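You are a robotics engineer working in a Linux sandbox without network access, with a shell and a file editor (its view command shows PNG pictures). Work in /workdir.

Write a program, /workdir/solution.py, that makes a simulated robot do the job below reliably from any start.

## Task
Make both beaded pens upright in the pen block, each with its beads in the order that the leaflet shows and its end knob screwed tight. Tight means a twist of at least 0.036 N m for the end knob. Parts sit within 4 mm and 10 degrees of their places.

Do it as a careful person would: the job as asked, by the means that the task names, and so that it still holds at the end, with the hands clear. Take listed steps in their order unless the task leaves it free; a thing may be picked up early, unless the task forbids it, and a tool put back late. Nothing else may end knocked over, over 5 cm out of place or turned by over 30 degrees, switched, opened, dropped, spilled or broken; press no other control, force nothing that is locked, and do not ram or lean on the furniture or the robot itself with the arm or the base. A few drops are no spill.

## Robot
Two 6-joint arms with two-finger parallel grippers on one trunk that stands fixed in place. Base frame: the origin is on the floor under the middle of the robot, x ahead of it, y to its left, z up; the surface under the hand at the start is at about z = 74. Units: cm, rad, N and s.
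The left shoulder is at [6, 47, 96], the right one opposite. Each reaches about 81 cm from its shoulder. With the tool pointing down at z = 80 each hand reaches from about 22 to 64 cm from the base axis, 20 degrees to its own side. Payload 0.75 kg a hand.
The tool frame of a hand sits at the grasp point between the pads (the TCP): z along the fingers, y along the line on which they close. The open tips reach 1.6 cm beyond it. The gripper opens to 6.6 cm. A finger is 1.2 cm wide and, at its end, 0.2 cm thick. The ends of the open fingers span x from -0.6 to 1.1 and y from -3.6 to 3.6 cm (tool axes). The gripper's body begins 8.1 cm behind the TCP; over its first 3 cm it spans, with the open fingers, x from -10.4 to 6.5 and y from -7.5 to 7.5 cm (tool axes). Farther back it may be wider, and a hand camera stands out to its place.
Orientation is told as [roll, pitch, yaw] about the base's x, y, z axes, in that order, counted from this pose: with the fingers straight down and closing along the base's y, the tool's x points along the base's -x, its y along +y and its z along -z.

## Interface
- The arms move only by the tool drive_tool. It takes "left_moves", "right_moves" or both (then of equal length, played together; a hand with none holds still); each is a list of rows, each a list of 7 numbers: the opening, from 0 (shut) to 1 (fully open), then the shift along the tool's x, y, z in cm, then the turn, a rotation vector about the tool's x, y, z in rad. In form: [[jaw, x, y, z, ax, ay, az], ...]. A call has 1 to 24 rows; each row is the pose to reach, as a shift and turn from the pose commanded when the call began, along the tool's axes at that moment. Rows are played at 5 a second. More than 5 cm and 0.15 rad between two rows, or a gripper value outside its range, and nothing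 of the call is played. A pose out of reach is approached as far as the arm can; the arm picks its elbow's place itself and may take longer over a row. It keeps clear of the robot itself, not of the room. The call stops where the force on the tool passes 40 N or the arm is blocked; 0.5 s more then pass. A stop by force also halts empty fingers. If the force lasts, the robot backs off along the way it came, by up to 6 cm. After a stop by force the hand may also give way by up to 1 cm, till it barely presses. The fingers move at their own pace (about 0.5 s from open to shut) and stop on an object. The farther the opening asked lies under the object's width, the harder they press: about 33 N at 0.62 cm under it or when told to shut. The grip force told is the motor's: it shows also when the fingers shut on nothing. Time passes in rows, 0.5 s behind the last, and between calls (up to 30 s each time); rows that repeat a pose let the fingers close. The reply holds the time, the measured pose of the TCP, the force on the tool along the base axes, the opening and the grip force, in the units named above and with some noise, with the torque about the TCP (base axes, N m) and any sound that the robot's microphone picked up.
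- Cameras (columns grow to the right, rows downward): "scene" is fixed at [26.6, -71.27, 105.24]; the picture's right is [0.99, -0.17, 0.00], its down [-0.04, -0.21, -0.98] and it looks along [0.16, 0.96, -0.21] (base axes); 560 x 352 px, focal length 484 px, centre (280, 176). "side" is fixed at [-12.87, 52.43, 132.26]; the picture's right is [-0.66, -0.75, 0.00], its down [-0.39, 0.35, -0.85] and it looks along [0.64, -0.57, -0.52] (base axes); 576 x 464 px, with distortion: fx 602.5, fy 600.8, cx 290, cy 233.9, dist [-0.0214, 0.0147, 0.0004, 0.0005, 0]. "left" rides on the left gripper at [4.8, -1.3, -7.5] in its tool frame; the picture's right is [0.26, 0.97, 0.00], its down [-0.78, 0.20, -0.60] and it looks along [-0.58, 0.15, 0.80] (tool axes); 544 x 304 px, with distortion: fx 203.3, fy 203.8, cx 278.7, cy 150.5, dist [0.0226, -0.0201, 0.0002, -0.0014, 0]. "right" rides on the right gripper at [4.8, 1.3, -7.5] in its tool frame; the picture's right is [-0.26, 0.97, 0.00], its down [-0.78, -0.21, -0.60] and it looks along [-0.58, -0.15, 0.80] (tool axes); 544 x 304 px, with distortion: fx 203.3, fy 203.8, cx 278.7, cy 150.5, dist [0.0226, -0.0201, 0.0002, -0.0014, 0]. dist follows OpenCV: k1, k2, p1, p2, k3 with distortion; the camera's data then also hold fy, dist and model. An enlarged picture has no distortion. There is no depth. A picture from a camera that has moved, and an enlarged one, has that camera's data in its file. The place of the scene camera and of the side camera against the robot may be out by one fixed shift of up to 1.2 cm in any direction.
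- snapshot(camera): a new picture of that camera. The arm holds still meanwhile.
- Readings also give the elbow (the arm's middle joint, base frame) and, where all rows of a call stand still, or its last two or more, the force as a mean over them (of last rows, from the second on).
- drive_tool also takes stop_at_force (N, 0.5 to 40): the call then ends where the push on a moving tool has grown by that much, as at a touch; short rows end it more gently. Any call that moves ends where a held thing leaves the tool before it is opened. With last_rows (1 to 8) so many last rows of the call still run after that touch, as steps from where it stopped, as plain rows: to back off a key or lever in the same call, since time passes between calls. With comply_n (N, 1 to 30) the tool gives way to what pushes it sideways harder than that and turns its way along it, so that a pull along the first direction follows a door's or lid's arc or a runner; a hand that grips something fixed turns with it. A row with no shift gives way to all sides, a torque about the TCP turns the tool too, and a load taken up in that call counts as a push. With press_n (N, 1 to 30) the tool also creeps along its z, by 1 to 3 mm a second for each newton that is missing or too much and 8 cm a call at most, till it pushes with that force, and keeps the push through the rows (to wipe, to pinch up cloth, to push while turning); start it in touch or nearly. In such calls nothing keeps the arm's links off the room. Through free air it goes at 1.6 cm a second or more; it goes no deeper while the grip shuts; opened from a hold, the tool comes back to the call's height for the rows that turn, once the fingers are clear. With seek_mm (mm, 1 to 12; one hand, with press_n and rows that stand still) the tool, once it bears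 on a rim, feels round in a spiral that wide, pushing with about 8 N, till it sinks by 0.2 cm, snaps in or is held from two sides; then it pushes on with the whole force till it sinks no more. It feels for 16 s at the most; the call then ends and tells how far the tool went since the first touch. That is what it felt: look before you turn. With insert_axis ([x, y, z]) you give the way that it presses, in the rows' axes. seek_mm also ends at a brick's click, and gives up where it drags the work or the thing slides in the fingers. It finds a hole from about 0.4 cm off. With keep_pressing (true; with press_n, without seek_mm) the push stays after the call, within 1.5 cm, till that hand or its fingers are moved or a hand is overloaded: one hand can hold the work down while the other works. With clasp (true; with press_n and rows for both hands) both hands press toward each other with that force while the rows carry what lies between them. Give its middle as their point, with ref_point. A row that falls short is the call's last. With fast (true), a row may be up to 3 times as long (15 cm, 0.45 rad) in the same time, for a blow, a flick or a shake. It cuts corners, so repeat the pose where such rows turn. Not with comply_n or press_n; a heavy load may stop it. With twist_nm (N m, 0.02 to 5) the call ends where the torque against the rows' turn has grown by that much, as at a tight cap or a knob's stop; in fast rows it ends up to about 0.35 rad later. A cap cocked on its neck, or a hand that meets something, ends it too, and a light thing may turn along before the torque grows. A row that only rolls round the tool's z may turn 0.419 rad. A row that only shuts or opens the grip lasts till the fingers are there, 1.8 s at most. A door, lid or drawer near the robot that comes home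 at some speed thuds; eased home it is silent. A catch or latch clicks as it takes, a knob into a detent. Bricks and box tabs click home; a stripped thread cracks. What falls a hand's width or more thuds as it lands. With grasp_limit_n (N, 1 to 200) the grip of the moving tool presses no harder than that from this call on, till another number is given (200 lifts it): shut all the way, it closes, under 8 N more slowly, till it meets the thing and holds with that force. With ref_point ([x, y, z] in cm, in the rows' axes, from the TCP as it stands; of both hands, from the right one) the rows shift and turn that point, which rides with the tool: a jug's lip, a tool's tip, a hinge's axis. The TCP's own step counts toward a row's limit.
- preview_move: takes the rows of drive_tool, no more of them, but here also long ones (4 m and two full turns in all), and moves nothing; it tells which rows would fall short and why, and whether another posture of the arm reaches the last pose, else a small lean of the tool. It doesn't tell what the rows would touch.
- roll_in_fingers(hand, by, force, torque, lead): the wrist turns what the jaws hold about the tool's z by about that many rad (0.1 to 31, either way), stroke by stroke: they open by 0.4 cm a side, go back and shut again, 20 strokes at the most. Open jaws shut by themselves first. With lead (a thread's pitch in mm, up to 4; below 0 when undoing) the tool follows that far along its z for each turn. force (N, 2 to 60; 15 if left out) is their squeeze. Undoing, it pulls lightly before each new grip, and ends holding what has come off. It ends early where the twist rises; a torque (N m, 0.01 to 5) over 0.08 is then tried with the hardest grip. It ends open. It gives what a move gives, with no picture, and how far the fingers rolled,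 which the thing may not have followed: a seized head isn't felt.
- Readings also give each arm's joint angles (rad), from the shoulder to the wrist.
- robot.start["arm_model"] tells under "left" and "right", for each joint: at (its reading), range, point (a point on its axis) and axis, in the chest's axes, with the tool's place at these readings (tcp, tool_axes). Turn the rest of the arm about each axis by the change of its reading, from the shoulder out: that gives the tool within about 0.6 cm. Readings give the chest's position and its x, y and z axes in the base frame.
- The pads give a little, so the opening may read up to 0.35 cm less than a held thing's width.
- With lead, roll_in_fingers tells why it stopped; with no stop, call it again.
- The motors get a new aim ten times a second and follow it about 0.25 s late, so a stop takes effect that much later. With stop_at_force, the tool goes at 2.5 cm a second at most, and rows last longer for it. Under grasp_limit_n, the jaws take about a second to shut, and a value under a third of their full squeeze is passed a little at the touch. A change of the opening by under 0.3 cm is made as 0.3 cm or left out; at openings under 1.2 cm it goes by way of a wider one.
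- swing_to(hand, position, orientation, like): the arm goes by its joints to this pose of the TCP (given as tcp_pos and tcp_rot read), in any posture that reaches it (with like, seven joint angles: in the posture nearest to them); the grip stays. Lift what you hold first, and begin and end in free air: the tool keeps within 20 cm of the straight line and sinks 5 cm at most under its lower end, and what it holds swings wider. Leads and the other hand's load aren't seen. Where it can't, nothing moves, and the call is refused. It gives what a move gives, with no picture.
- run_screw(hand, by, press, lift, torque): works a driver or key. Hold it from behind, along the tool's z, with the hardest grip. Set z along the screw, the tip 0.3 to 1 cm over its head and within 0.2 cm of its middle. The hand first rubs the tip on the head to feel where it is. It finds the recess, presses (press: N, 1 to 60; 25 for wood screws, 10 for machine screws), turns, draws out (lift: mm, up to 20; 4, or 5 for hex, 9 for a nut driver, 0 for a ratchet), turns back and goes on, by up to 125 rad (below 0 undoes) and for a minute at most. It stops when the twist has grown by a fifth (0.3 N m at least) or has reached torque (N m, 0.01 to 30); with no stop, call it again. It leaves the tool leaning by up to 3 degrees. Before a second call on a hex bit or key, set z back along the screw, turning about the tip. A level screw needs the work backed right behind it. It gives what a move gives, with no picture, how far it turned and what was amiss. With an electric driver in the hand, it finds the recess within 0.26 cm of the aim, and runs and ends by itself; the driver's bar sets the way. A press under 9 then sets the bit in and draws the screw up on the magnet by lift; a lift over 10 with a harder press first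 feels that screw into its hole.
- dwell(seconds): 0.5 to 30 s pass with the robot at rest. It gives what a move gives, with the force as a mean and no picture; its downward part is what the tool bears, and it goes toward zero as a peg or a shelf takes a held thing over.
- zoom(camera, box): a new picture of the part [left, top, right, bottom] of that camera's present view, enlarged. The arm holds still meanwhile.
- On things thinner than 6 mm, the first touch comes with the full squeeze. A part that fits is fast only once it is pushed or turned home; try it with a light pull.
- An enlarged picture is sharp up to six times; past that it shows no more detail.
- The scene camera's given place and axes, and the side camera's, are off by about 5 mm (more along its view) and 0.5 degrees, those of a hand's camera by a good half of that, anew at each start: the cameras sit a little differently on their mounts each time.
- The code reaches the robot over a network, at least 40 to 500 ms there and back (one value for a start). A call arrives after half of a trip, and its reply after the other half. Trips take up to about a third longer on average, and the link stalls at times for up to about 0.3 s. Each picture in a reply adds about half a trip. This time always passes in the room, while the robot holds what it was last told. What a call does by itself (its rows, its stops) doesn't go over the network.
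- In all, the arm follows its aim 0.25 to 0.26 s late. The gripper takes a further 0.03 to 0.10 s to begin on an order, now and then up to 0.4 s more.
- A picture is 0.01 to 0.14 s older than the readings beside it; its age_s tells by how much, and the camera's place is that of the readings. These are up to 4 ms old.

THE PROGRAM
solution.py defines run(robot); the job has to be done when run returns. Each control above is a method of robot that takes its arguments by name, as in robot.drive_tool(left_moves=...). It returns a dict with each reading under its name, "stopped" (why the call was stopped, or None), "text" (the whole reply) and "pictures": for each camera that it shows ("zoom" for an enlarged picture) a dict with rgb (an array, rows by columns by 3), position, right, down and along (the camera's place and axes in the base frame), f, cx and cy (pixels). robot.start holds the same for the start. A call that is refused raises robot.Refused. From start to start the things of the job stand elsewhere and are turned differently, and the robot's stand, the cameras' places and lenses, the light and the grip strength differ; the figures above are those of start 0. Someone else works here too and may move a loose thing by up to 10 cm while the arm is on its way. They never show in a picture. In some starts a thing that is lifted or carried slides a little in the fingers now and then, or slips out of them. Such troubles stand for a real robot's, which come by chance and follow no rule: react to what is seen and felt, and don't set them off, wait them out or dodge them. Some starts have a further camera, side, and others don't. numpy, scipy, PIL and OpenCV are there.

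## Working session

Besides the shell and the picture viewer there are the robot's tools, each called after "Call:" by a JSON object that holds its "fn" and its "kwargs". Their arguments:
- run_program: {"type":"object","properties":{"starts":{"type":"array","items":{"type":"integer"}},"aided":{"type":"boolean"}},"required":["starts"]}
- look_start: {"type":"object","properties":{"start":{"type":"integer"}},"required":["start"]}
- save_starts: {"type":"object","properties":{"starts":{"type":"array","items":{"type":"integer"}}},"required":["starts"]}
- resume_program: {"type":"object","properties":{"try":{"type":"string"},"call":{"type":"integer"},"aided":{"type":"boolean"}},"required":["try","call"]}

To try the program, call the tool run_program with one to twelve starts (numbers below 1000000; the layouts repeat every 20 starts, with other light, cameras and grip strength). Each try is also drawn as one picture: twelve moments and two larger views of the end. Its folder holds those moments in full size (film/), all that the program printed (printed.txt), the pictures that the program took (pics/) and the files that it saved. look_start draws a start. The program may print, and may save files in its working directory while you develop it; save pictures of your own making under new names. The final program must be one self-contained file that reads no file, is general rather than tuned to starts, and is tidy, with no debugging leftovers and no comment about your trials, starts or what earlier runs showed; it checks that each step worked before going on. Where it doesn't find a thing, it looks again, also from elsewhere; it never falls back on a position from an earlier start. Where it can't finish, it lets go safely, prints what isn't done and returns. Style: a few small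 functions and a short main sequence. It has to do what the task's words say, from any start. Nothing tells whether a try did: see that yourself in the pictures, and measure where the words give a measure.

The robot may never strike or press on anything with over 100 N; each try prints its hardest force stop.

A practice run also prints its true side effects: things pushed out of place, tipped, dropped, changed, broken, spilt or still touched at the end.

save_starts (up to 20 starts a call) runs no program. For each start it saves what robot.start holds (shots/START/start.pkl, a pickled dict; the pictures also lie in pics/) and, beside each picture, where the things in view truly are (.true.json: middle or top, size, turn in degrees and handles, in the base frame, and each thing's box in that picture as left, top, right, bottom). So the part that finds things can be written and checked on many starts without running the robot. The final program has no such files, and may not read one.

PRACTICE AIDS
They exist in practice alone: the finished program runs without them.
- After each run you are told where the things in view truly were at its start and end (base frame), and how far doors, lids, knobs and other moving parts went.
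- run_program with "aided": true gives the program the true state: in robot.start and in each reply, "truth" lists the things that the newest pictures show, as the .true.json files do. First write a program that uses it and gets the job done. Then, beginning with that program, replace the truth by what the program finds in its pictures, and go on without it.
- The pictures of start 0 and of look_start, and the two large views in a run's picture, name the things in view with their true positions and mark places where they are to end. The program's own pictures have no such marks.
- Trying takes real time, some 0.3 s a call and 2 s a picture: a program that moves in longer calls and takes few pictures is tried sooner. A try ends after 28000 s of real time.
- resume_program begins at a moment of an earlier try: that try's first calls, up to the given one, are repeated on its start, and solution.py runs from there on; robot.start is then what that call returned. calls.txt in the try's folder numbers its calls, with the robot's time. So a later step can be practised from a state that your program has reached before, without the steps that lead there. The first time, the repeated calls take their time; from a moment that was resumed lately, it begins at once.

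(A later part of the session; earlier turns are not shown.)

```bash
cd /workdir; ls runs/072_start68/pics/*.png | tail -14; cat > dev/_m.py <<'E'
import glob, cv2, numpy as np, sys
d=sys.argv[1]
f=sorted(glob.glob(f'runs/{d}/pics/*.png'), key=lambda p:int(p.split('/')[-1].split('_')[0]))[-int(sys.argv[2]):]
ims=[]
for p in f:
    im=cv2.resize(cv2.imread(p),(544,304)); cv2.putText(im,p.split('/')[-1],(4,16),0,.5,(0,0,255),1); ims.append(im)
while len(ims)%3: ims.append(ims[0]*0)
cv2.imwrite('m_last.png',np.vstack([np.hstack(ims[i:i+3]) for i in range(0,len(ims),3)]))
E
dev/py dev/_m.py 072_start68 9
```

```text
runs/072_start68/pics/868_zoom.png
runs/072_start68/pics/872_zoom.png
runs/072_start68/pics/882_zoom.png
runs/072_start68/pics/885_zoom.png
runs/072_start68/pics/893_zoom.png
runs/072_start68/pics/895_zoom.png
runs/072_start68/pics/898_zoom.png
runs/072_start68/pics/909_zoom.png
runs/072_start68/pics/912_zoom.png
runs/072_start68/pics/920_zoom.png
runs/072_start68/pics/923_zoom.png
runs/072_start68/pics/925_zoom.png
runs/072_start68/pics/927_zoom.png
runs/072_start68/pics/929_zoom.png
```

View /workdir/m_last.png

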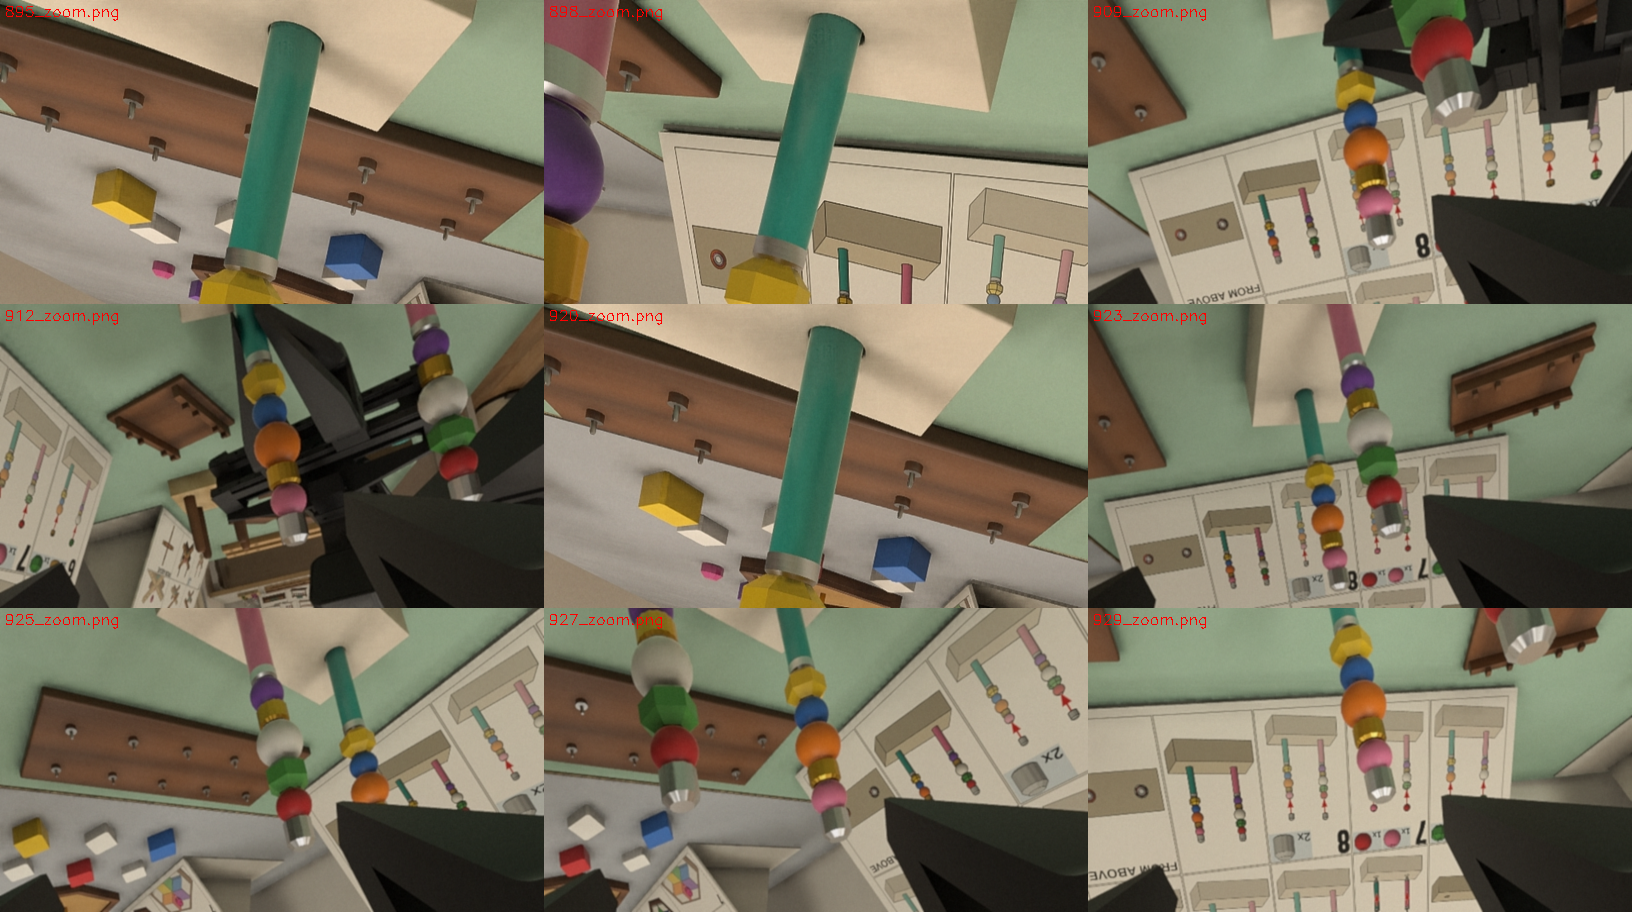

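```bash
cd /workdir; grep -n "^def \|^class " dev/act.py; grep -n "TIGHT\|twist_nm\|torque" solution.py
```

```text
19:def pad(part):
24:def gape(part):
28:def above_floor(places, axes, floor, opening):
34:def grasps(room, arm, part, axes):
45:def hardship(bench, room, part):
50:def by_lean(cost):
54:def tilts(part, axes, bores):
60:def free_spots(bench, room):
68:def choose(bench, part, onward, aside):
91:def holding(room, arm, centre):
97:def upright_poses(arm, centre):
103:def best_upright(room, arm, centres, opening):
113:def examine(bench, arm, part):
128:def whereabouts(bench, part):
139:def locate(bench, part, plan):
150:def fit_held(arm, shape, point, radius, swing):
169:def check_pen_hold(arm):
176:def check_hold(arm):
185:def come_down(arm, point, place, axes, below=0.0, **options):
191:def touch_down(arm, place, axes):
196:def grasp(arm, thing):
206:def straddle(bench, arm, place, axes, opening):
213:def pick(bench, arm, thing, place, axes, opening):
219:def is_wedged(part):
224:def ease_off(bench, arm, part, place, axes):
245:def back_off(bench, arm):
260:def put_down(bench, arm, spot):
278:def fetch(bench, part, onward, aside=False):
300:def bring_forward(bench, part):
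311:def examine_pen(bench, arm, pen):
321:def pen_grasps(room, arm, centre, heading, rolls=(0,)):
331:def beds(bench, room):
340:def choose_for_pen(bench, pen):
358:def lay_down(bench, arm, bed=None):
372:def find_hole(bench, arm, pen):
382:def insert(bench, arm, pen):
399:def leave_standing(bench, arm):
411:def size_up(bench, arm, pen):
418:def inspect(bench, pen):
426:def stand_pen(bench, pen):
448:def level_with_block(bench):
458:def threading_way(pen, part):
464:def threading_costs(bench, pen, part):
471:def come_over(bench, arm, pen, place, axes):
485:def hover_over_rod(bench, arm, pen, axes):
498:def slip_over(bench, arm, pen):
510:def slide_down(bench, arm, pen, tip, axes):
522:def is_seated(views, bead):
529:def thread(bench, pen):
545:def bead_up(bench, pen, count):
554:def choose_for_closing(bench, pen):
577:def hold_pen(bench, arm, pen, axes):
592:def lift_out(arm):
598:def carry_to(bench, arm, work):
607:def measure_end(holder, point, height):
615:def straight_down(arm, point, roll):
621:def stays_on(turner, holder):
629:def start_knob(bench, turner, pen):
644:def cap(bench, turner, pen):
654:def reach_for_knob(bench, turner, pen):
670:def screw(bench, turner, pen):
691:def close(bench, pen):
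715:def handle(bench, pen, shift):
724:def draw_block(bench, pen, shift):
741:def uncover(bench, part):
756:def put_block_back(bench):
768:def put_away(bench, arm):
779:def let_go(bench):
800:def recover(bench):
806:def attempt(step, bench, *things):
817:def lean_of(bench, pen):
826:def set_upright(bench, pen, aim):
844:def straighten(bench):
858:def build(bench):
873:def report(bench):
881:def run(robot):
294:        """The force with which the tool rests on something, from the shoulder's torque less its friction."""
297:        torque = np.cross(lever, self.reply[self.name + '_ft_force']) + self.reply[self.name + '_moment']
298:        return (-torque @ about(2, self.q[0])[:, 1] - 1.8) / norm((place - self.shoulder)[:2] / 100)
330:            if 'torque grew' not in self.reply['stopped']:
1888:        seated = seated + 1 if turner.roll(STROKE, .12 if seated else .4, twist_nm=.05 if seated else .04) else 0
```

```bash
cd /workdir; n=$(wc -l < dev/act.py); sed -n "$((n-330)),${n}p" dev/act.py
```

```text
    room, stand, down, options = bench.room([pen]), bench.block.stand(pen), attitude(HEADINGS[::3], 0), []
    for holder, turner in itertools.permutations(bench.arms):
        options.append((holding(room, holder, stand) + turning(stand), holder, turner, None))
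        lifting = holding(room, holder, stand) + holding(room, holder, stand + 5 * UP) + 6
        for work in lattice(np.arange(32, 50, 4), np.arange(-12, 13, 4), [stand[2] + 1.5, stand[2] + 5.5]):
            if room.distance(work + np.outer([-6, -3, 0], UP)).min() > 3.4:
                there = np.tile(by_lean(holding(room, holder, work)), len(HEADINGS)) + turning(work)
                options.append((lifting + there + .03 * norm(work - stand), holder, turner, work))
    total, holder, turner, work = min(options, key=lambda o: o[0].min())
    if not np.isfinite(total.min()):
        raise Trouble(f'no arm can hold the {pen}')
    return holder, SIDE_GRASPS[total.argmin()], turner, work


def hold_pen(bench, arm, pen, axes):
    """Grips a standing pen by its barrel."""
    views = bench.two_looks(arm, pen.point(-2.5), 3.5, 1.15)
    pen.centre, pen.axes, score = fit(views, pen.shape(), pen.centre, np.eye(3), [.4, .4, .1], [.04, .04, 0])
    if score < .4:
        raise Trouble(f'the {pen} is not where it was')
    place, way_out = pen.point(PEN_GRIP) - axes @ PEN_PAD, UP / 4.5 - axes[:, 2]
    arm.opening = 3.2
    travel(bench.room(), arm, arm.reach(place + 4.5 * way_out, axes))
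    arm.glide(place + 1.5 * way_out, axes)
    for back in (.9, .4, .1, 0):
        arm.nudge(PEN_PAD, pen.point(PEN_GRIP) + back * way_out)
    grasp(arm, pen)


def lift_out(arm):
    arm.held.standing = False
    arm.glide(arm.pose()[0] + 5 * UP, pace=.5, touching=True)
    check_pen_hold(arm)


def carry_to(bench, arm, work):
    """Takes the pen in a hand upright to where it is to be closed."""
    room, (places, axes) = bench.room(), upright_poses(arm, work)
    radial = attitude(bearing(work - arm.shoulder), 1.25)[:, 2]
    best = (room.cost(arm, places, axes, 1.2) + .6 * norm(axes[:, :, 2] - radial, axis=1) ** 2).argmin()
    travel(room, arm, arm.reach(places[best], axes[best]))
    arm.glide(arm.pose()[0] + .5 * UP, rest=3)      # after a rise, the joints' friction bears a push from above


def measure_end(holder, point, height):
    """Corrects how the pen lies in a hand by where its point at some height was seen; gives its axes."""
    centre, axes = holder.carried()
    axes = righting(unit(point - centre - PEN_GRIP * axes[:, 2])).T
    holder.take(holder.held, point - height * axes[:, 2], axes)
    return axes


def straight_down(arm, point, roll):
    """The tool's axes straight over a point, with the last joint at some reading."""
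    q = arm.reach(point + 4 * UP, attitude(bearing(point - arm.shoulder), 0))
    return arm.pose(np.append(q[:5], roll))[1]


def stays_on(turner, holder):
    """Draws a hand up with a light grip; tells whether the knob has stayed with the pen."""
    gap = turner.pose()[0][2] - holder.pose()[0][2]
    turner.grip(0, 6)
    turner.glide(turner.pose()[0] + 3 * UP, rest=3, touching=True)
    return turner.shut or turner.pose()[0][2] - holder.pose()[0][2] < gap + 1.4


def start_knob(bench, turner, pen):
    """Sets the knob in a hand on the rod, and turns it till its thread has caught."""
    for _ in range(4):
        axes = straight_down(turner, bench.on_pen(pen, PEN_END), .2 - STROKE)
        tip = hover_over_rod(bench, turner, pen, axes)
        axes = measure_end(bench.holder, tip, PEN_END) @ axes
        bore = turner.hold[0] - HALF['knob'] * turner.hold[1][:, 2]
        come_down(turner, bore, tip - axes @ bore, axes, .6, force=2.5)
        turner.roll(STROKE)
        if stays_on(turner, bench.holder):
            return
        turner.grip(0, SQUEEZE)
    raise Trouble('the knob does not catch its thread')


def cap(bench, turner, pen):
    """Starts the knob in a hand on a pen; one that leaves the fingers meanwhile is looked for on the pen first."""
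    with contextlib.suppress(Slipped):
        start_knob(bench, turner, pen)
    bench.loose.remove(turner.held)
    pen.capped = True
    turner.release(3.2)
    back_off(bench, turner)


def reach_for_knob(bench, turner, pen):
    """Sees that the knob is on a pen, and brings the open fingers down beside it."""
    turner.grip(2.4)
    knob = bench.on_pen(pen, KNOB_HIGH)
    axes = straight_down(turner, knob, -STROKE)
    views, middle, pen_axes = come_over(bench, turner, pen, knob + 3 * UP - axes @ KNOB_PAD, axes)
    centre, _, score = fit(views, KNOB, middle + KNOB_HIGH * pen_axes[:, 2], pen_axes, [.15, .15, .2], [.02, .02, .25])
    if fit(views, pen.end(), middle + PEN_END * pen_axes[:, 2], pen_axes, .15, [.02, .02, 0])[2] > score + .45:
        pen.capped = False
        bench.loose.append(Thing('knob', last=knob))
    if score < .5 or not pen.capped:
        raise Trouble(f'the knob is not to be seen on the {pen}')
    axes = measure_end(bench.holder, centre, KNOB_HIGH) @ axes
    come_down(turner, KNOB_PAD, centre - axes @ KNOB_PAD, axes, .15, slack=.15)


def screw(bench, turner, pen):
    """Turns a knob down its thread, stroke by stroke, till the twist rises twice in a row."""
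    turned, seated = 0, 0
    while seated < 2:
        if turned > 60:
            raise Trouble('the knob does not get tight')
        turner.roll(0 if seated else -STROKE)
        for _ in range(5):
            if norm(turner.miss(KNOB_PAD, bench.on_pen(pen, KNOB_LOW)) * [1, 1, .55]) > .14:
                turner.nudge(KNOB_PAD, bench.on_pen(pen, KNOB_LOW))
        turner.grip(0, SQUEEZE)
        if not .9 < turner.width < 1.4:
            raise Trouble('the fingers did not close on the knob')
        before = turner.q[5]
        seated = seated + 1 if turner.roll(STROKE, .12 if seated else .4, twist_nm=.05 if seated else .04) else 0
        turned += turner.q[5] - before
        turner.grip(2.4)
    pen.closed = True
    back_off(bench, turner)


def close(bench, pen):
    """Screws the knob onto a pen, which the other hand holds meanwhile."""
    bead_up(bench, pen, 5)
    if pen.closed:
        return
    holder, axes, turner, work = choose_for_closing(bench, pen)
    if not pen.capped:
        fetch(bench, bench.next_part(pen), {turner: np.where(LEANS == 0, 0, np.inf)})
    hold_pen(bench, holder, pen, axes)
    if work is not None:
        lift_out(holder)
        carry_to(bench, holder, work)
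    check_pen_hold(holder)
    bench.holder = holder
    if not pen.capped:
        cap(bench, turner, pen)
    reach_for_knob(bench, turner, pen)
    screw(bench, turner, pen)
    bench.park(turner)
    put_away(bench, holder)


# ---------------------------------------------------------------- a part that has rolled behind the block

def handle(bench, pen, shift):
    """The cost, the arm and the tool's axes for drawing the block along by a pen that stands in it."""
    block, others = bench.block.drawn(pen, shift), [other for other in bench.pens if other is not pen]
    now, later = bench.room([pen]), bench.room([bench.block, *bench.pens], [block, *block.finished(others)])
    costs = {a: holding(now, a, bench.block.stand(pen)) + holding(later, a, block.stand(pen)) for a in bench.arms}
    arm = min(costs, key=lambda a: costs[a].min())
    return costs[arm].min(), arm, SIDE_GRASPS[costs[arm].argmin()]


def draw_block(bench, pen, shift):
    """Slides the block along by a pen that stands in it."""
    cost, arm, axes = handle(bench, pen, shift)
    if not np.isfinite(cost):
        raise Trouble('no arm can draw the block along')
    hold_pen(bench, arm, pen, axes)
    goal = arm.pose()[0] + shift
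    arm.glide(goal, pace=.5, touching=True)
    for _ in range(2):
        arm.nudge(np.zeros(3), goal)
    block = bench.block.drawn(pen, shift - arm.miss(np.zeros(3), goal) * [1, 1, 0])
    bench.block.axes = block.axes
    bench.move_block(block.centre)
    leave_standing(bench, arm)
    bench.look_around()


def uncover(bench, part):
    """Draws the block aside where that lets a hand get at a part."""
    moving, options = [bench.block, *bench.pens], []
    taken = (bench.room(moving).layers[..., 0] > TABLE + .3) & (bench.block.footprint(.6) == 0)
    for pen, length, heading in itertools.product(bench.pens, (4.5, 8), HEADINGS[::3]):
        shift = length * about(2, heading)[:, 0]
        block = bench.block.drawn(pen, shift)
        if pen.standing and shift[0] < 2.5 and not block.footprint(.5)[taken].any():
            room = bench.room([part, *moving], [block, *block.finished(bench.pens)])
            options.append((hardship(bench, room, part) + handle(bench, pen, shift)[0] + .5 * length, pen, shift))
    _, pen, shift = first(sorted((o for o in options if o[0] < np.inf), key=lambda o: o[0]), f'way to take the {part}')
    bench.home = bench.home or Block('block', bench.block.centre, bench.block.axes)
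    draw_block(bench, pen, shift)


def put_block_back(bench):
    """Draws a block that has been drawn aside back again, each time by the pen that is farther from its place."""
    for _ in range(4 if bench.home else 0):
        shifts = {pen: bench.home.hole(pen) - bench.block.hole(pen) for pen in bench.pens}
        pen = max(shifts, key=lambda p: norm(shifts[p]))
        if norm(shifts[pen]) > 1.6:
            stand_pen(bench, pen)
            draw_block(bench, pen, shifts[pen])


# ---------------------------------------------------------------- the job

def put_away(bench, arm):
    """Leaves what a hand holds: a pen in its hole, anything else on the mat."""
    bench.holder = None
    if not isinstance(arm.held, Pen):
        put_down(bench, bench.use(arm), first(free_spots(bench, bench.room()), f'room for the {arm.held}'))
    elif arm.held.standing:
        leave_standing(bench, arm)
    else:
        insert(bench, arm, arm.held)


def let_go(bench):
    """After trouble: gets the hands clear of their work and empties them, a pen first."""
    for arm in sorted(bench.arms, key=lambda a: isinstance(a.held, Pen)):
        if isinstance(arm.held, Pen) and arm.held.standing:
            arm.release(3.2)
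        if arm is not bench.holder or not arm.held or arm.shut:
            back_off(bench, arm)
        if bench.holder and arm is not bench.holder:
            bench.park(arm)
    bench.holder = None
    for arm in sorted(bench.arms, key=lambda a: not isinstance(a.held, Pen)):
        try:
            if arm.held:
                put_away(bench, arm)
        except Trouble:
            back_off(bench, arm)
            if not isinstance(arm.held, Pen):
                raise
            lay_down(bench, arm)


def recover(bench):
    if bench.block.centre is not None:
        let_go(bench)
        bench.look_around()


def attempt(step, bench, *things):
    for tried in range(5):
        try:
            if tried:
                recover(bench)
            return step(bench, *things)
        except Trouble as trouble:
            print(trouble)
    raise Trouble('Trying again does not help.')


def lean_of(bench, pen):
    """Sees that a finished pen has all its beads in order; gives how it leans."""
    stand_pen(bench, pen)
    count, lean = inspect(bench, pen)
    if count < len(pen.beads):
        raise Trouble(f'the {pen.beads[count]} bead does not show in its place on the {pen}')
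    return lean


def set_upright(bench, pen, aim):
    """Turns a pen in its hole till it points along an aim; one hand holds it and the other sees how it leans."""
    arm, axes, watcher, _ = choose_for_closing(bench, pen)
    hold_pen(bench, arm, pen, axes)
    arm.glide(arm.pose()[0] + .2 * UP, rest=3)
    bench.holder = arm
    axes = size_up(bench, watcher, pen)[2]
    arm.take(pen, bench.on_pen(pen, PEN_GRIP) - PEN_GRIP * axes[:, 2], axes)
    foot, goal = arm.hold[0] + PEN_FOOT * arm.hold[1][:, 2], bench.on_pen(pen, PEN_FOOT)
    bench.park(watcher)
    bench.holder = None
    for _ in range(6):
        if norm(arm.carried()[1][:, 2] - aim) > .003:
            axes = righting(aim).T @ righting(arm.carried()[1][:, 2]) @ arm.pose()[1]
            arm.follow([arm.reach(goal - axes @ foot, axes)], rest=2)
    leave_standing(bench, arm)


def straighten(bench):
    """Sets the finished pens upright while they lean, each time a little away from where they have fallen to."""
    aims = {}
    for most in MOST_LEAN:
        leans = {pen: lean_of(bench, pen) for pen in bench.pens}
        leaning = [pen for pen in bench.pens if norm(leans[pen]) > most]
        if not leaning:
            return
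        for pen in leaning:
            aims[pen] = unit(aims[pen] - .005 * unit(leans[pen])) if pen in aims else UP
            set_upright(bench, pen, aims[pen])
    raise Trouble('a pen leans in its hole')


def build(bench):
    attempt(Bench.look_around, bench)
    attempt(level_with_block, bench)
    for part in bench.loose:
        attempt(bring_forward, bench, part)
    for pen in sorted(bench.pens, key=lambda p: -norm(bench.block.hole(p) - bench.nearest(p.centre).shoulder)):
        attempt(stand_pen, bench, pen)
    for count, pen in itertools.product(range(1, 6), bench.pens):
        attempt(bead_up, bench, pen, count)
    for pen in bench.pens:
        attempt(close, bench, pen)
    attempt(put_block_back, bench)
    attempt(straighten, bench)


def report(bench):
    for pen in bench.pens:
        left = ['to be stood in the block'] * (not pen.standing)
        left += [f'its {name} bead' for name in LEAFLET[pen.name][len(pen.beads):]]
        left += ['its knob screwed tight'] * (not pen.closed)
        print(f'The {pen} ' + ('still needs ' + ', '.join(left) if left else 'is made') + '.')


def run(robot):
    bench = Bench(robot)
    try:
        build(bench)
    except Trouble as trouble:
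        print(trouble)
        with contextlib.suppress(Trouble):
            if bench.block.centre is not None:
                let_go(bench)
    with contextlib.suppress(Trouble):
        bench.park(*bench.arms)
    report(bench)
```

```bash
cd /workdir; ls runs | tail -30 | tr '\n' ' '; echo; grep -h -i "torque grew\|twist" runs/060_start5[0-3]/log.txt | cut -c1-260 | head -20; cat dev/log.py | head -90; ls *.md notes* 2>/dev/null
```

```text
060_start55 060_start56 060_start57 060_start58 060_start59 060_start60 060_start61 060_start62 060_start63 061_start57 062_start57 063_start61 064_start46 065_start57 066_start57 067_start46 068_start61 069_start57 070_start46 071_start61 072_start64 072_start65 072_start66 072_start67 072_start68 072_start69 072_start70 072_start71 072_start72 072_start73 
 690 STOP stopped in row 4 (right hand): the torque grew by the amount asked; the commanded pose is now the measured one
 695 STOP stopped in row 2 (right hand): the torque grew by the amount asked; the commanded pose is now the measured one
 836 STOP stopped in row 3 (left hand): the torque grew by the amount asked; the commanded pose is now the measured one
 841 STOP stopped in row 3 (left hand): the torque grew by the amount asked; the commanded pose is now the measured one
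 679 STOP stopped in row 3 (left hand): the torque grew by the amount asked; the commanded pose is now the measured one
 684 STOP stopped in row 2 (left hand): the torque grew by the amount asked; the commanded pose is now the measured one
 808 STOP stopped in row 5 (left hand): the torque grew by the amount asked; the commanded pose is now the measured one
 812 STOP stopped in row 3 (left hand): the torque grew by the amount asked; the commanded pose is now the measured one

# ======== development harness (not part of the final program)
import pickle, time, traceback
np.set_printoptions(precision=2,suppress=True,linewidth=200)
class Rec:
    def __init__(s,r,n=0): s.r,s.n,s.start,s.Refused,s.t=r,n,r.start,r.Refused,0
    def __getattr__(s,k):
        f=getattr(s.r,k)
        def g(**kw):
            s.n+=1;r=f(**kw);s.t=r.get('time',s.t)
            for key in r:
                if ('sound' in key or 'heard' in key) and r[key]: P('SOUND',r[key])
            if r.get('stopped'): P('STOP',r['stopped'])
            if 'truth' in r and 'pictures' in r and r['pictures']: TRUTH[:]=r['truth']
            return r
        return g
TRUTH=[];ROBOT=[None];OUT=open('log.txt','w');SHOWN=[];KEEP=[]
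def P(*a): print(f'{ROBOT[0].n:4d}',*a,file=OUT,flush=True)
class Pk(pickle.Pickler):
    def persistent_id(s,o):
        if isinstance(o,Rec): return 'robot'
        if isinstance(o,type) and globals().get(o.__name__) is o and o.__module__==__name__: return 'class '+o.__name__
def save(name,state):
    with open(f'ck_{name}.pkl','wb') as f: Pk(f,2).dump((ROBOT[0].n,state))
def load(robot,path):
    class U(pickle.Unpickler):
        def persistent_load(s,k): return robot if k=='robot' else globals()[k[6:]]
    robot.n,state=U(open(path,'rb')).load();return state
def dump(v): return dict(arm=v.arm.name,q=v.q,jpg=cv2.imencode('.jpg',v.rgb,[1,97])[1],matrix=v.matrix,dist=v.dist,place=v.place,axes=v.axes,f=v.f,width=v.width)
def draw(v,part,c,R):
    im=v.rgb.copy()
    for corners,colour,w,face in part:
        if face and face*R[:,2]@unit(v.place-c)<.15: continue
        for x in outlines(v.project(c+corners@R.T).astype(np.float32)[None])[0][0]: cv2.circle(im,tuple(np.clip(x*16,-1e6,1e6).astype(int).tolist()),20,(0,0,255),-1,cv2.LINE_AA,4)
    return im
LAST=[];RECENT=[]
class Abort(Exception): pass
Thing.last,Thing.missed,Bench.home=None,(),None
def safely(f,*a,**k):
    try: f(*a,**k)
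    except Abort: raise
    except Exception as e: P('HOOKERR',repr(e)[:100])
def hook(name,after=None,before=None):
    owner=Arm if hasattr(Arm,name) else Bench if hasattr(Bench,name) else None
    f=getattr(owner,name) if owner else globals()[name]
    def g(*a,**k):
        if before: safely(before,*a,**k)
        r=None
        try:
            r=f(*a,**k);return r
        finally:
            if after: safely(after,r,*a,**k)
    setattr(owner,name,g) if owner else globals().__setitem__(name,g)
def note_fit(r,views,part,c,R,*a):
    if r: LAST.append((views,part,r,c,R))
def shown(label,pose=None,part=None):
    if not LAST: return ''
    views=LAST[-1][0];views,p,(c,R,s),c0,R0=max([l for l in LAST if l[0] is views or l[0][0] is views[0] and len(l[0])==len(views)],key=lambda l:l[2][2]);LAST.clear()
    if pose is not None: c,R=pose[:2]
    p=part or p;S=scores(views,p,c,R);k=len(SHOWN);KEEP.append((k,label,[dump(v) for v in views],c0,R0,c,R))
    for v,x in zip(views,S):
        im=cv2.resize(draw(v,p,c,R),(326,182),interpolation=cv2.INTER_AREA);cv2.putText(im,f'{len(SHOWN)} {label} {x:.2f}',(3,14),0,.45,(255,0,0),1,cv2.LINE_AA);SHOWN.append(im)
    return f'#{k} {label} {c} moved {c-c0} tilt {np.degrees(np.arccos(np.clip(R[2,2],-1,1))):.0f} sc {S}'
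def flush():
    pickle.dump(KEEP,open('keep.pkl','wb'))
    for k in range(0,len(SHOWN),30):
        T=SHOWN[k:k+30]
        while len(T)%5: T.append(T[0]*0)
        cv2.imwrite(f'sheet{k//30}.jpg',np.vstack([np.hstack(T[i:i+5]) for i in range(0,len(T),5)])[...,::-1])
def info(a):
    r=a.reply;n=a.name;p,R=a.pose();return f"{n[0]} {p} lean {np.arccos(np.clip(-R[2,2],-1,1)):.2f} w {a.width} F {np.array(r[n+'_ft_force'])}"
def loose(r,views,name,c):
    s=shown(name,r,BEADS[name]);P(' ',s,'body',scores(views,BEADS[name][:1],*r))
HOLD=[None]
def held(r,arm):
    P(' ',shown('held').split(' [')[0],'hold',arm.hold[0],'was',HOLD[0][0],'turned %.1f'%np.degrees(np.arccos(min(1,arm.hold[1][:,2]@HOLD[0][1][:,2]))),'sc',SHOWNSC(),'w',arm.width)
def SHOWNSC():
    k,l,V,c0,R0,c,R=KEEP[-1];return LASTSC[0]
LASTSC=[0]
hook('fit',lambda r,*a:(note_fit(r,*a),r and LASTSC.__setitem__(0,round(max(l[2][2] for l in LAST[-2:]),2))))
hook('fit_loose',loose)
for _n in ('check_hold','check_pen_hold'): hook(_n,held,lambda arm:(HOLD.__setitem__(0,arm.hold),LAST and P(' ',shown('fit'))))
for _n in ('examine_pen','find_hole','leave_standing','hover_over_rod','size_up'): hook(_n,lambda r,*a,_n=_n:P(' ',shown(_n)))
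hook('grip',lambda r,a,o,*f:o==0 and P('  grip',info(a)))
hook('release',None,lambda a,o:P('  release',a.held,a.carried()[0],info(a)))
STEPS=[]
def sunk(r,a,point,goal,*x,**k):
    near=[s for s in STEPS if -3.5<s[2]<6][-6:]
    P('  sunk',r,a.held,'n',len(STEPS),*(' '.join('%.1f'%x for x in s) +' |' for s in near),*(['end',-a.miss(point,goal)*10,'f %.1f'%a.bearing_down()]));GOAL[0]=None
GOAL=[None]
```

```bash
cd /workdir; sed -n 90,140p dev/log.py | cut -c1-260; sed -n '/ 685 /,/ 697 /p' runs/060_start52/log.txt | cut -c1-220 | head -20; grep -h -B2 -A3 "torque grew" runs/060_start52/log.txt | cut -c1-200 | head -30
```

```text
GOAL=[None]
hook('sink',sunk,lambda a,p,g,*x,**k:(STEPS.clear(),GOAL.__setitem__(0,(p,g))))
hook('nudge',None,lambda a,*x,**k:GOAL[0] and STEPS.append([*-a.miss(*GOAL[0])*10,a.bearing_down()]))
def rel(t,h): return ((t.carried()[0] if t.held else t.pose()[0]+t.pose()[1]@KNOB_PAD)-h.carried()[0])@h.carried()[1]
hook('stays_on',lambda r,t,h:P('  stays',r,t.pose()[0],t.width,h.carried()[0]),lambda t,h:P('  pull',rel(t,h),t.pose()[0],h.carried()[0]))
FILL=[]
hook('filled',lambda r,v,t:FILL.append(round(r,2)))
def seated(r,views,bead):
    bare=LAST.pop()[2][2];P(' ',shown('seat'),r,'bare %.2f'%bare,'filled',FILL);FILL.clear()
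hook('is_seated',seated);hook('inspect',lambda r,*a:(P('  filled',FILL,'lean',r[0],(r[1][:2]*1e3).round()),FILL.clear()))
hook('come_over',lambda r,b,a,pen,*x:r and P(' ',shown('whole'),'tip',r[1]+PEN_END*r[2][:,2]))
hook('look_around',lambda r,b:r and P('  stock',b.block.centre,*(f'{t.name} {t.centre if t.centre is None else t.centre.round(0)}'+' standing'*getattr(t,'standing',0) for t in b.pens+b.loose)))
hook('pick',lambda r,b,a,t,place,*x:P('  picked',t,a.hold and a.hold[0]))
hook('roll',lambda r,a,*x,**k:'twist_nm' in k and P('  roll',r,'q5 %.2f'%a.q[5],rel(a,BENCH[0].holder),'w',a.width,'M',a.reply['left_moment'][2],a.reply['right_moment'][2]))
hook('measure_end',lambda r,h,p,z:P(' ',z>8.3 and LAST.pop()[2][2].round(2),shown('end'),'pen tilt',r[:2,2]))
hook('choose_for_closing',lambda r,*a:r and P('  holder',r[0].name,r[3]))
hook('ease_off',lambda r,b,a,t,*x:P('  EASED',t))
hook('draw_block',lambda r,b,pen,s:P('  DRAWN',pen,s,b.block.centre,np.degrees(bearing(b.block.axes[:,0])).round(),r and info(r)))
hook('size_up',lambda r,b,*a:b.holder and P('   seen',(r[2][:2,2]*1e3).round(),'believed',(b.holder.carried()[1][:2,2]*1e3).round(),'hand',unit(-b.holder.pose()[1][:2,2])))
UPR=[0]
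hook('set_upright',lambda *a:UPR.__setitem__(0,0),lambda b,p,aim:(UPR.__setitem__(0,1),P('  AIM',p,(aim[:2]*1e3).round())))
hook('follow',lambda r,a,*x,**k:UPR[0] and a.held and P('    tilt',(a.carried()[1][:2,2]*1e3).round(),'foot',a.carried()[0]+PEN_FOOT*a.carried()[1][:,2]))
hook('survey',lambda r,*a:P('survey',r and len(r)))
ABORT=[99];_print=print
def print(*a,**k):
    _print(*a,**k)
    if not k: P('SAID',*a)
def recovering(*a):
    P('RECOVER');ABORT[0]-=1
    if ABORT[0]<0: raise Abort()
hook('recover',None,recovering)
BENCH=[None];STEP=[0];SKIP=[0];UNTIL=[999]
_attempt=attempt
def attempt(step,bench,*things):
    STEP[0]+=1
    if STEP[0]>UNTIL[0]: raise Trouble('until')
    if STEP[0]<SKIP[0]: return
    if step is not bring_forward:
        P(f'== {STEP[0]} t={ROBOT[0].t:.0f}',step.__name__,*things);save(str(STEP[0]),bench)
    try: return _attempt(step,bench,*things)
    finally:
        if LAST: safely(lambda:P(' ',shown('end')))
_run=run;RESUME=None
def run(robot):
    robot=ROBOT[0]=Rec(robot);made=Bench.__init__
    def init(self,r):
        global RESUME
        if isinstance(RESUME,list): RESUME=min(RESUME,key=lambda p:abs(load(robot,p).arms[0].reply['time']-robot.start['time']))
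        if RESUME:
            self.__dict__=load(robot,RESUME).__dict__;SKIP[0]=int(RESUME.split('_')[-1][:-4]);STEP[0]=12-len(self.loose)
            for a in self.arms: a.pair=self.arms
 685   roll False q5 2.69 [-0.01 -0.1   8.27] w 1.2 M -0.01 0.07
 689   grip r [39.72 -8.67 95.15] lean 0.04 w 1.18 F [5.6 6.6 2.7]
 690 STOP stopped in row 4 (right hand): the torque grew by the amount asked; the commanded pose is now the measured one
 690   roll True q5 -1.56 [-0.09  0.03  8.45] w 1.13 M 0.0 -0.07
 694   grip r [39.89 -8.76 94.87] lean 0.04 w 1.15 F [0.8 1.5 1.1]
 695 STOP stopped in row 2 (right hand): the torque grew by the amount asked; the commanded pose is now the measured one
 695   roll True q5 0.03 [ 0.04 -0.08  8.25] w 1.15 M 0.07 -0.07
 702   #130 find_hole [48.13  0.64 77.77] moved [-0.02  0.02 -0.03] tilt 0 sc [0.88 0.92]
 703   #132 held hold [-1.54  0.01  0.46] was [-1.45 -0.02  0.5 ] turned 0.2 sc 0.93 w 1.05
 705   #133 held hold [-1.5   0.    0.49] was [-1.54  0.01  0.46] turned 0.5 sc 1.09 w 1.05
 718   sunk True pink pen n 12 -0.3 0.3 4.5 -0.6 | -0.4 0.7 2.1 -1.4 | 0.6 -0.6 0.9 -1.0 | 0.7 -0.7 1.0 -2.9 | 0.6 -0.9 -1.2 -0.2 | end [  0.99  -0.75 -31.17] f -0.4
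 718   release pink pen [48.24  0.5  82.81] l [47.55  0.77 81.41] lean 1.40 w 1.05 F [-6.3  7.5  6.5]
 722   #134 leave_standing [48.27  0.56 82.61] moved [ 0.03  0.05 -0.14] tilt 3 sc [0.91]
 722 == 28 t=1392 close teal pen
 722   holder right [36.    4.   84.25]
 726   #135 knob [28.59 18.59 74.54] moved [-0.08 -0.05  0.32] tilt 1 sc [0.76 0.82] body [0.24 0.2 ]
 731   sunk True None n 3 -0.3 -0.1 2.6 -2.2 | end [-0.3  -0.09  1.13] f -2.1
 732   grip l [28.81 18.56 76.01] lean 0.00 w 1.18 F [-1.6  1.7  2.1]
 733   picked knob [0.21 0.   1.47]
 747   grip r [46.4  -7.46 81.31] lean 1.34 w 1.05 F [-1.4 -2.8  4.3]
 685   roll False q5 2.69 [-0.01 -0.1   8.27] w 1.2 M -0.01 0.07
 689   grip r [39.72 -8.67 95.15] lean 0.04 w 1.18 F [5.6 6.6 2.7]
 690 STOP stopped in row 4 (right hand): the torque grew by the amount asked; the commanded pose is now the measured one
 690   roll True q5 -1.56 [-0.09  0.03  8.45] w 1.13 M 0.0 -0.07
 694   grip r [39.89 -8.76 94.87] lean 0.04 w 1.15 F [0.8 1.5 1.1]
 695 STOP stopped in row 2 (right hand): the torque grew by the amount asked; the commanded pose is now the measured one
 695   roll True q5 0.03 [ 0.04 -0.08  8.25] w 1.15 M 0.07 -0.07
 702   #130 find_hole [48.13  0.64 77.77] moved [-0.02  0.02 -0.03] tilt 0 sc [0.88 0.92]
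 703   #132 held hold [-1.54  0.01  0.46] was [-1.45 -0.02  0.5 ] turned 0.2 sc 0.93 w 1.05
--
 831   roll False q5 2.69 [-0.    0.11  8.16] w 1.15 M 0.05 0.02
 835   grip l [35.96  4.38 95.22] lean 0.05 w 1.15 F [-1.8  2.6 -0.1]
 836 STOP stopped in row 3 (left hand): the torque grew by the amount asked; the commanded pose is now the measured one
 836   roll True q5 -1.78 [-0.08  0.11  8.2 ] w 1.15 M -0.06 0.0
 840   grip l [36.04  4.28 95.22] lean 0.05 w 1.18 F [-4.6  5.3 -0.3]
 841 STOP stopped in row 3 (left hand): the torque grew by the amount asked; the commanded pose is now the measured one
 841   roll True q5 0.05 [0.03 0.04 8.22] w 1.15 M -0.04 -0.01
 849   #150 find_hole [47.24 -7.34 77.71] moved [ 0.05  0.01 -0.09] tilt 0 sc [0.87 0.87]
 850   #152 held hold [-1.54 -0.01  0.2 ] was [-1.5   0.02  0.23] turned 0.5 sc 0.95 w 1.05
```

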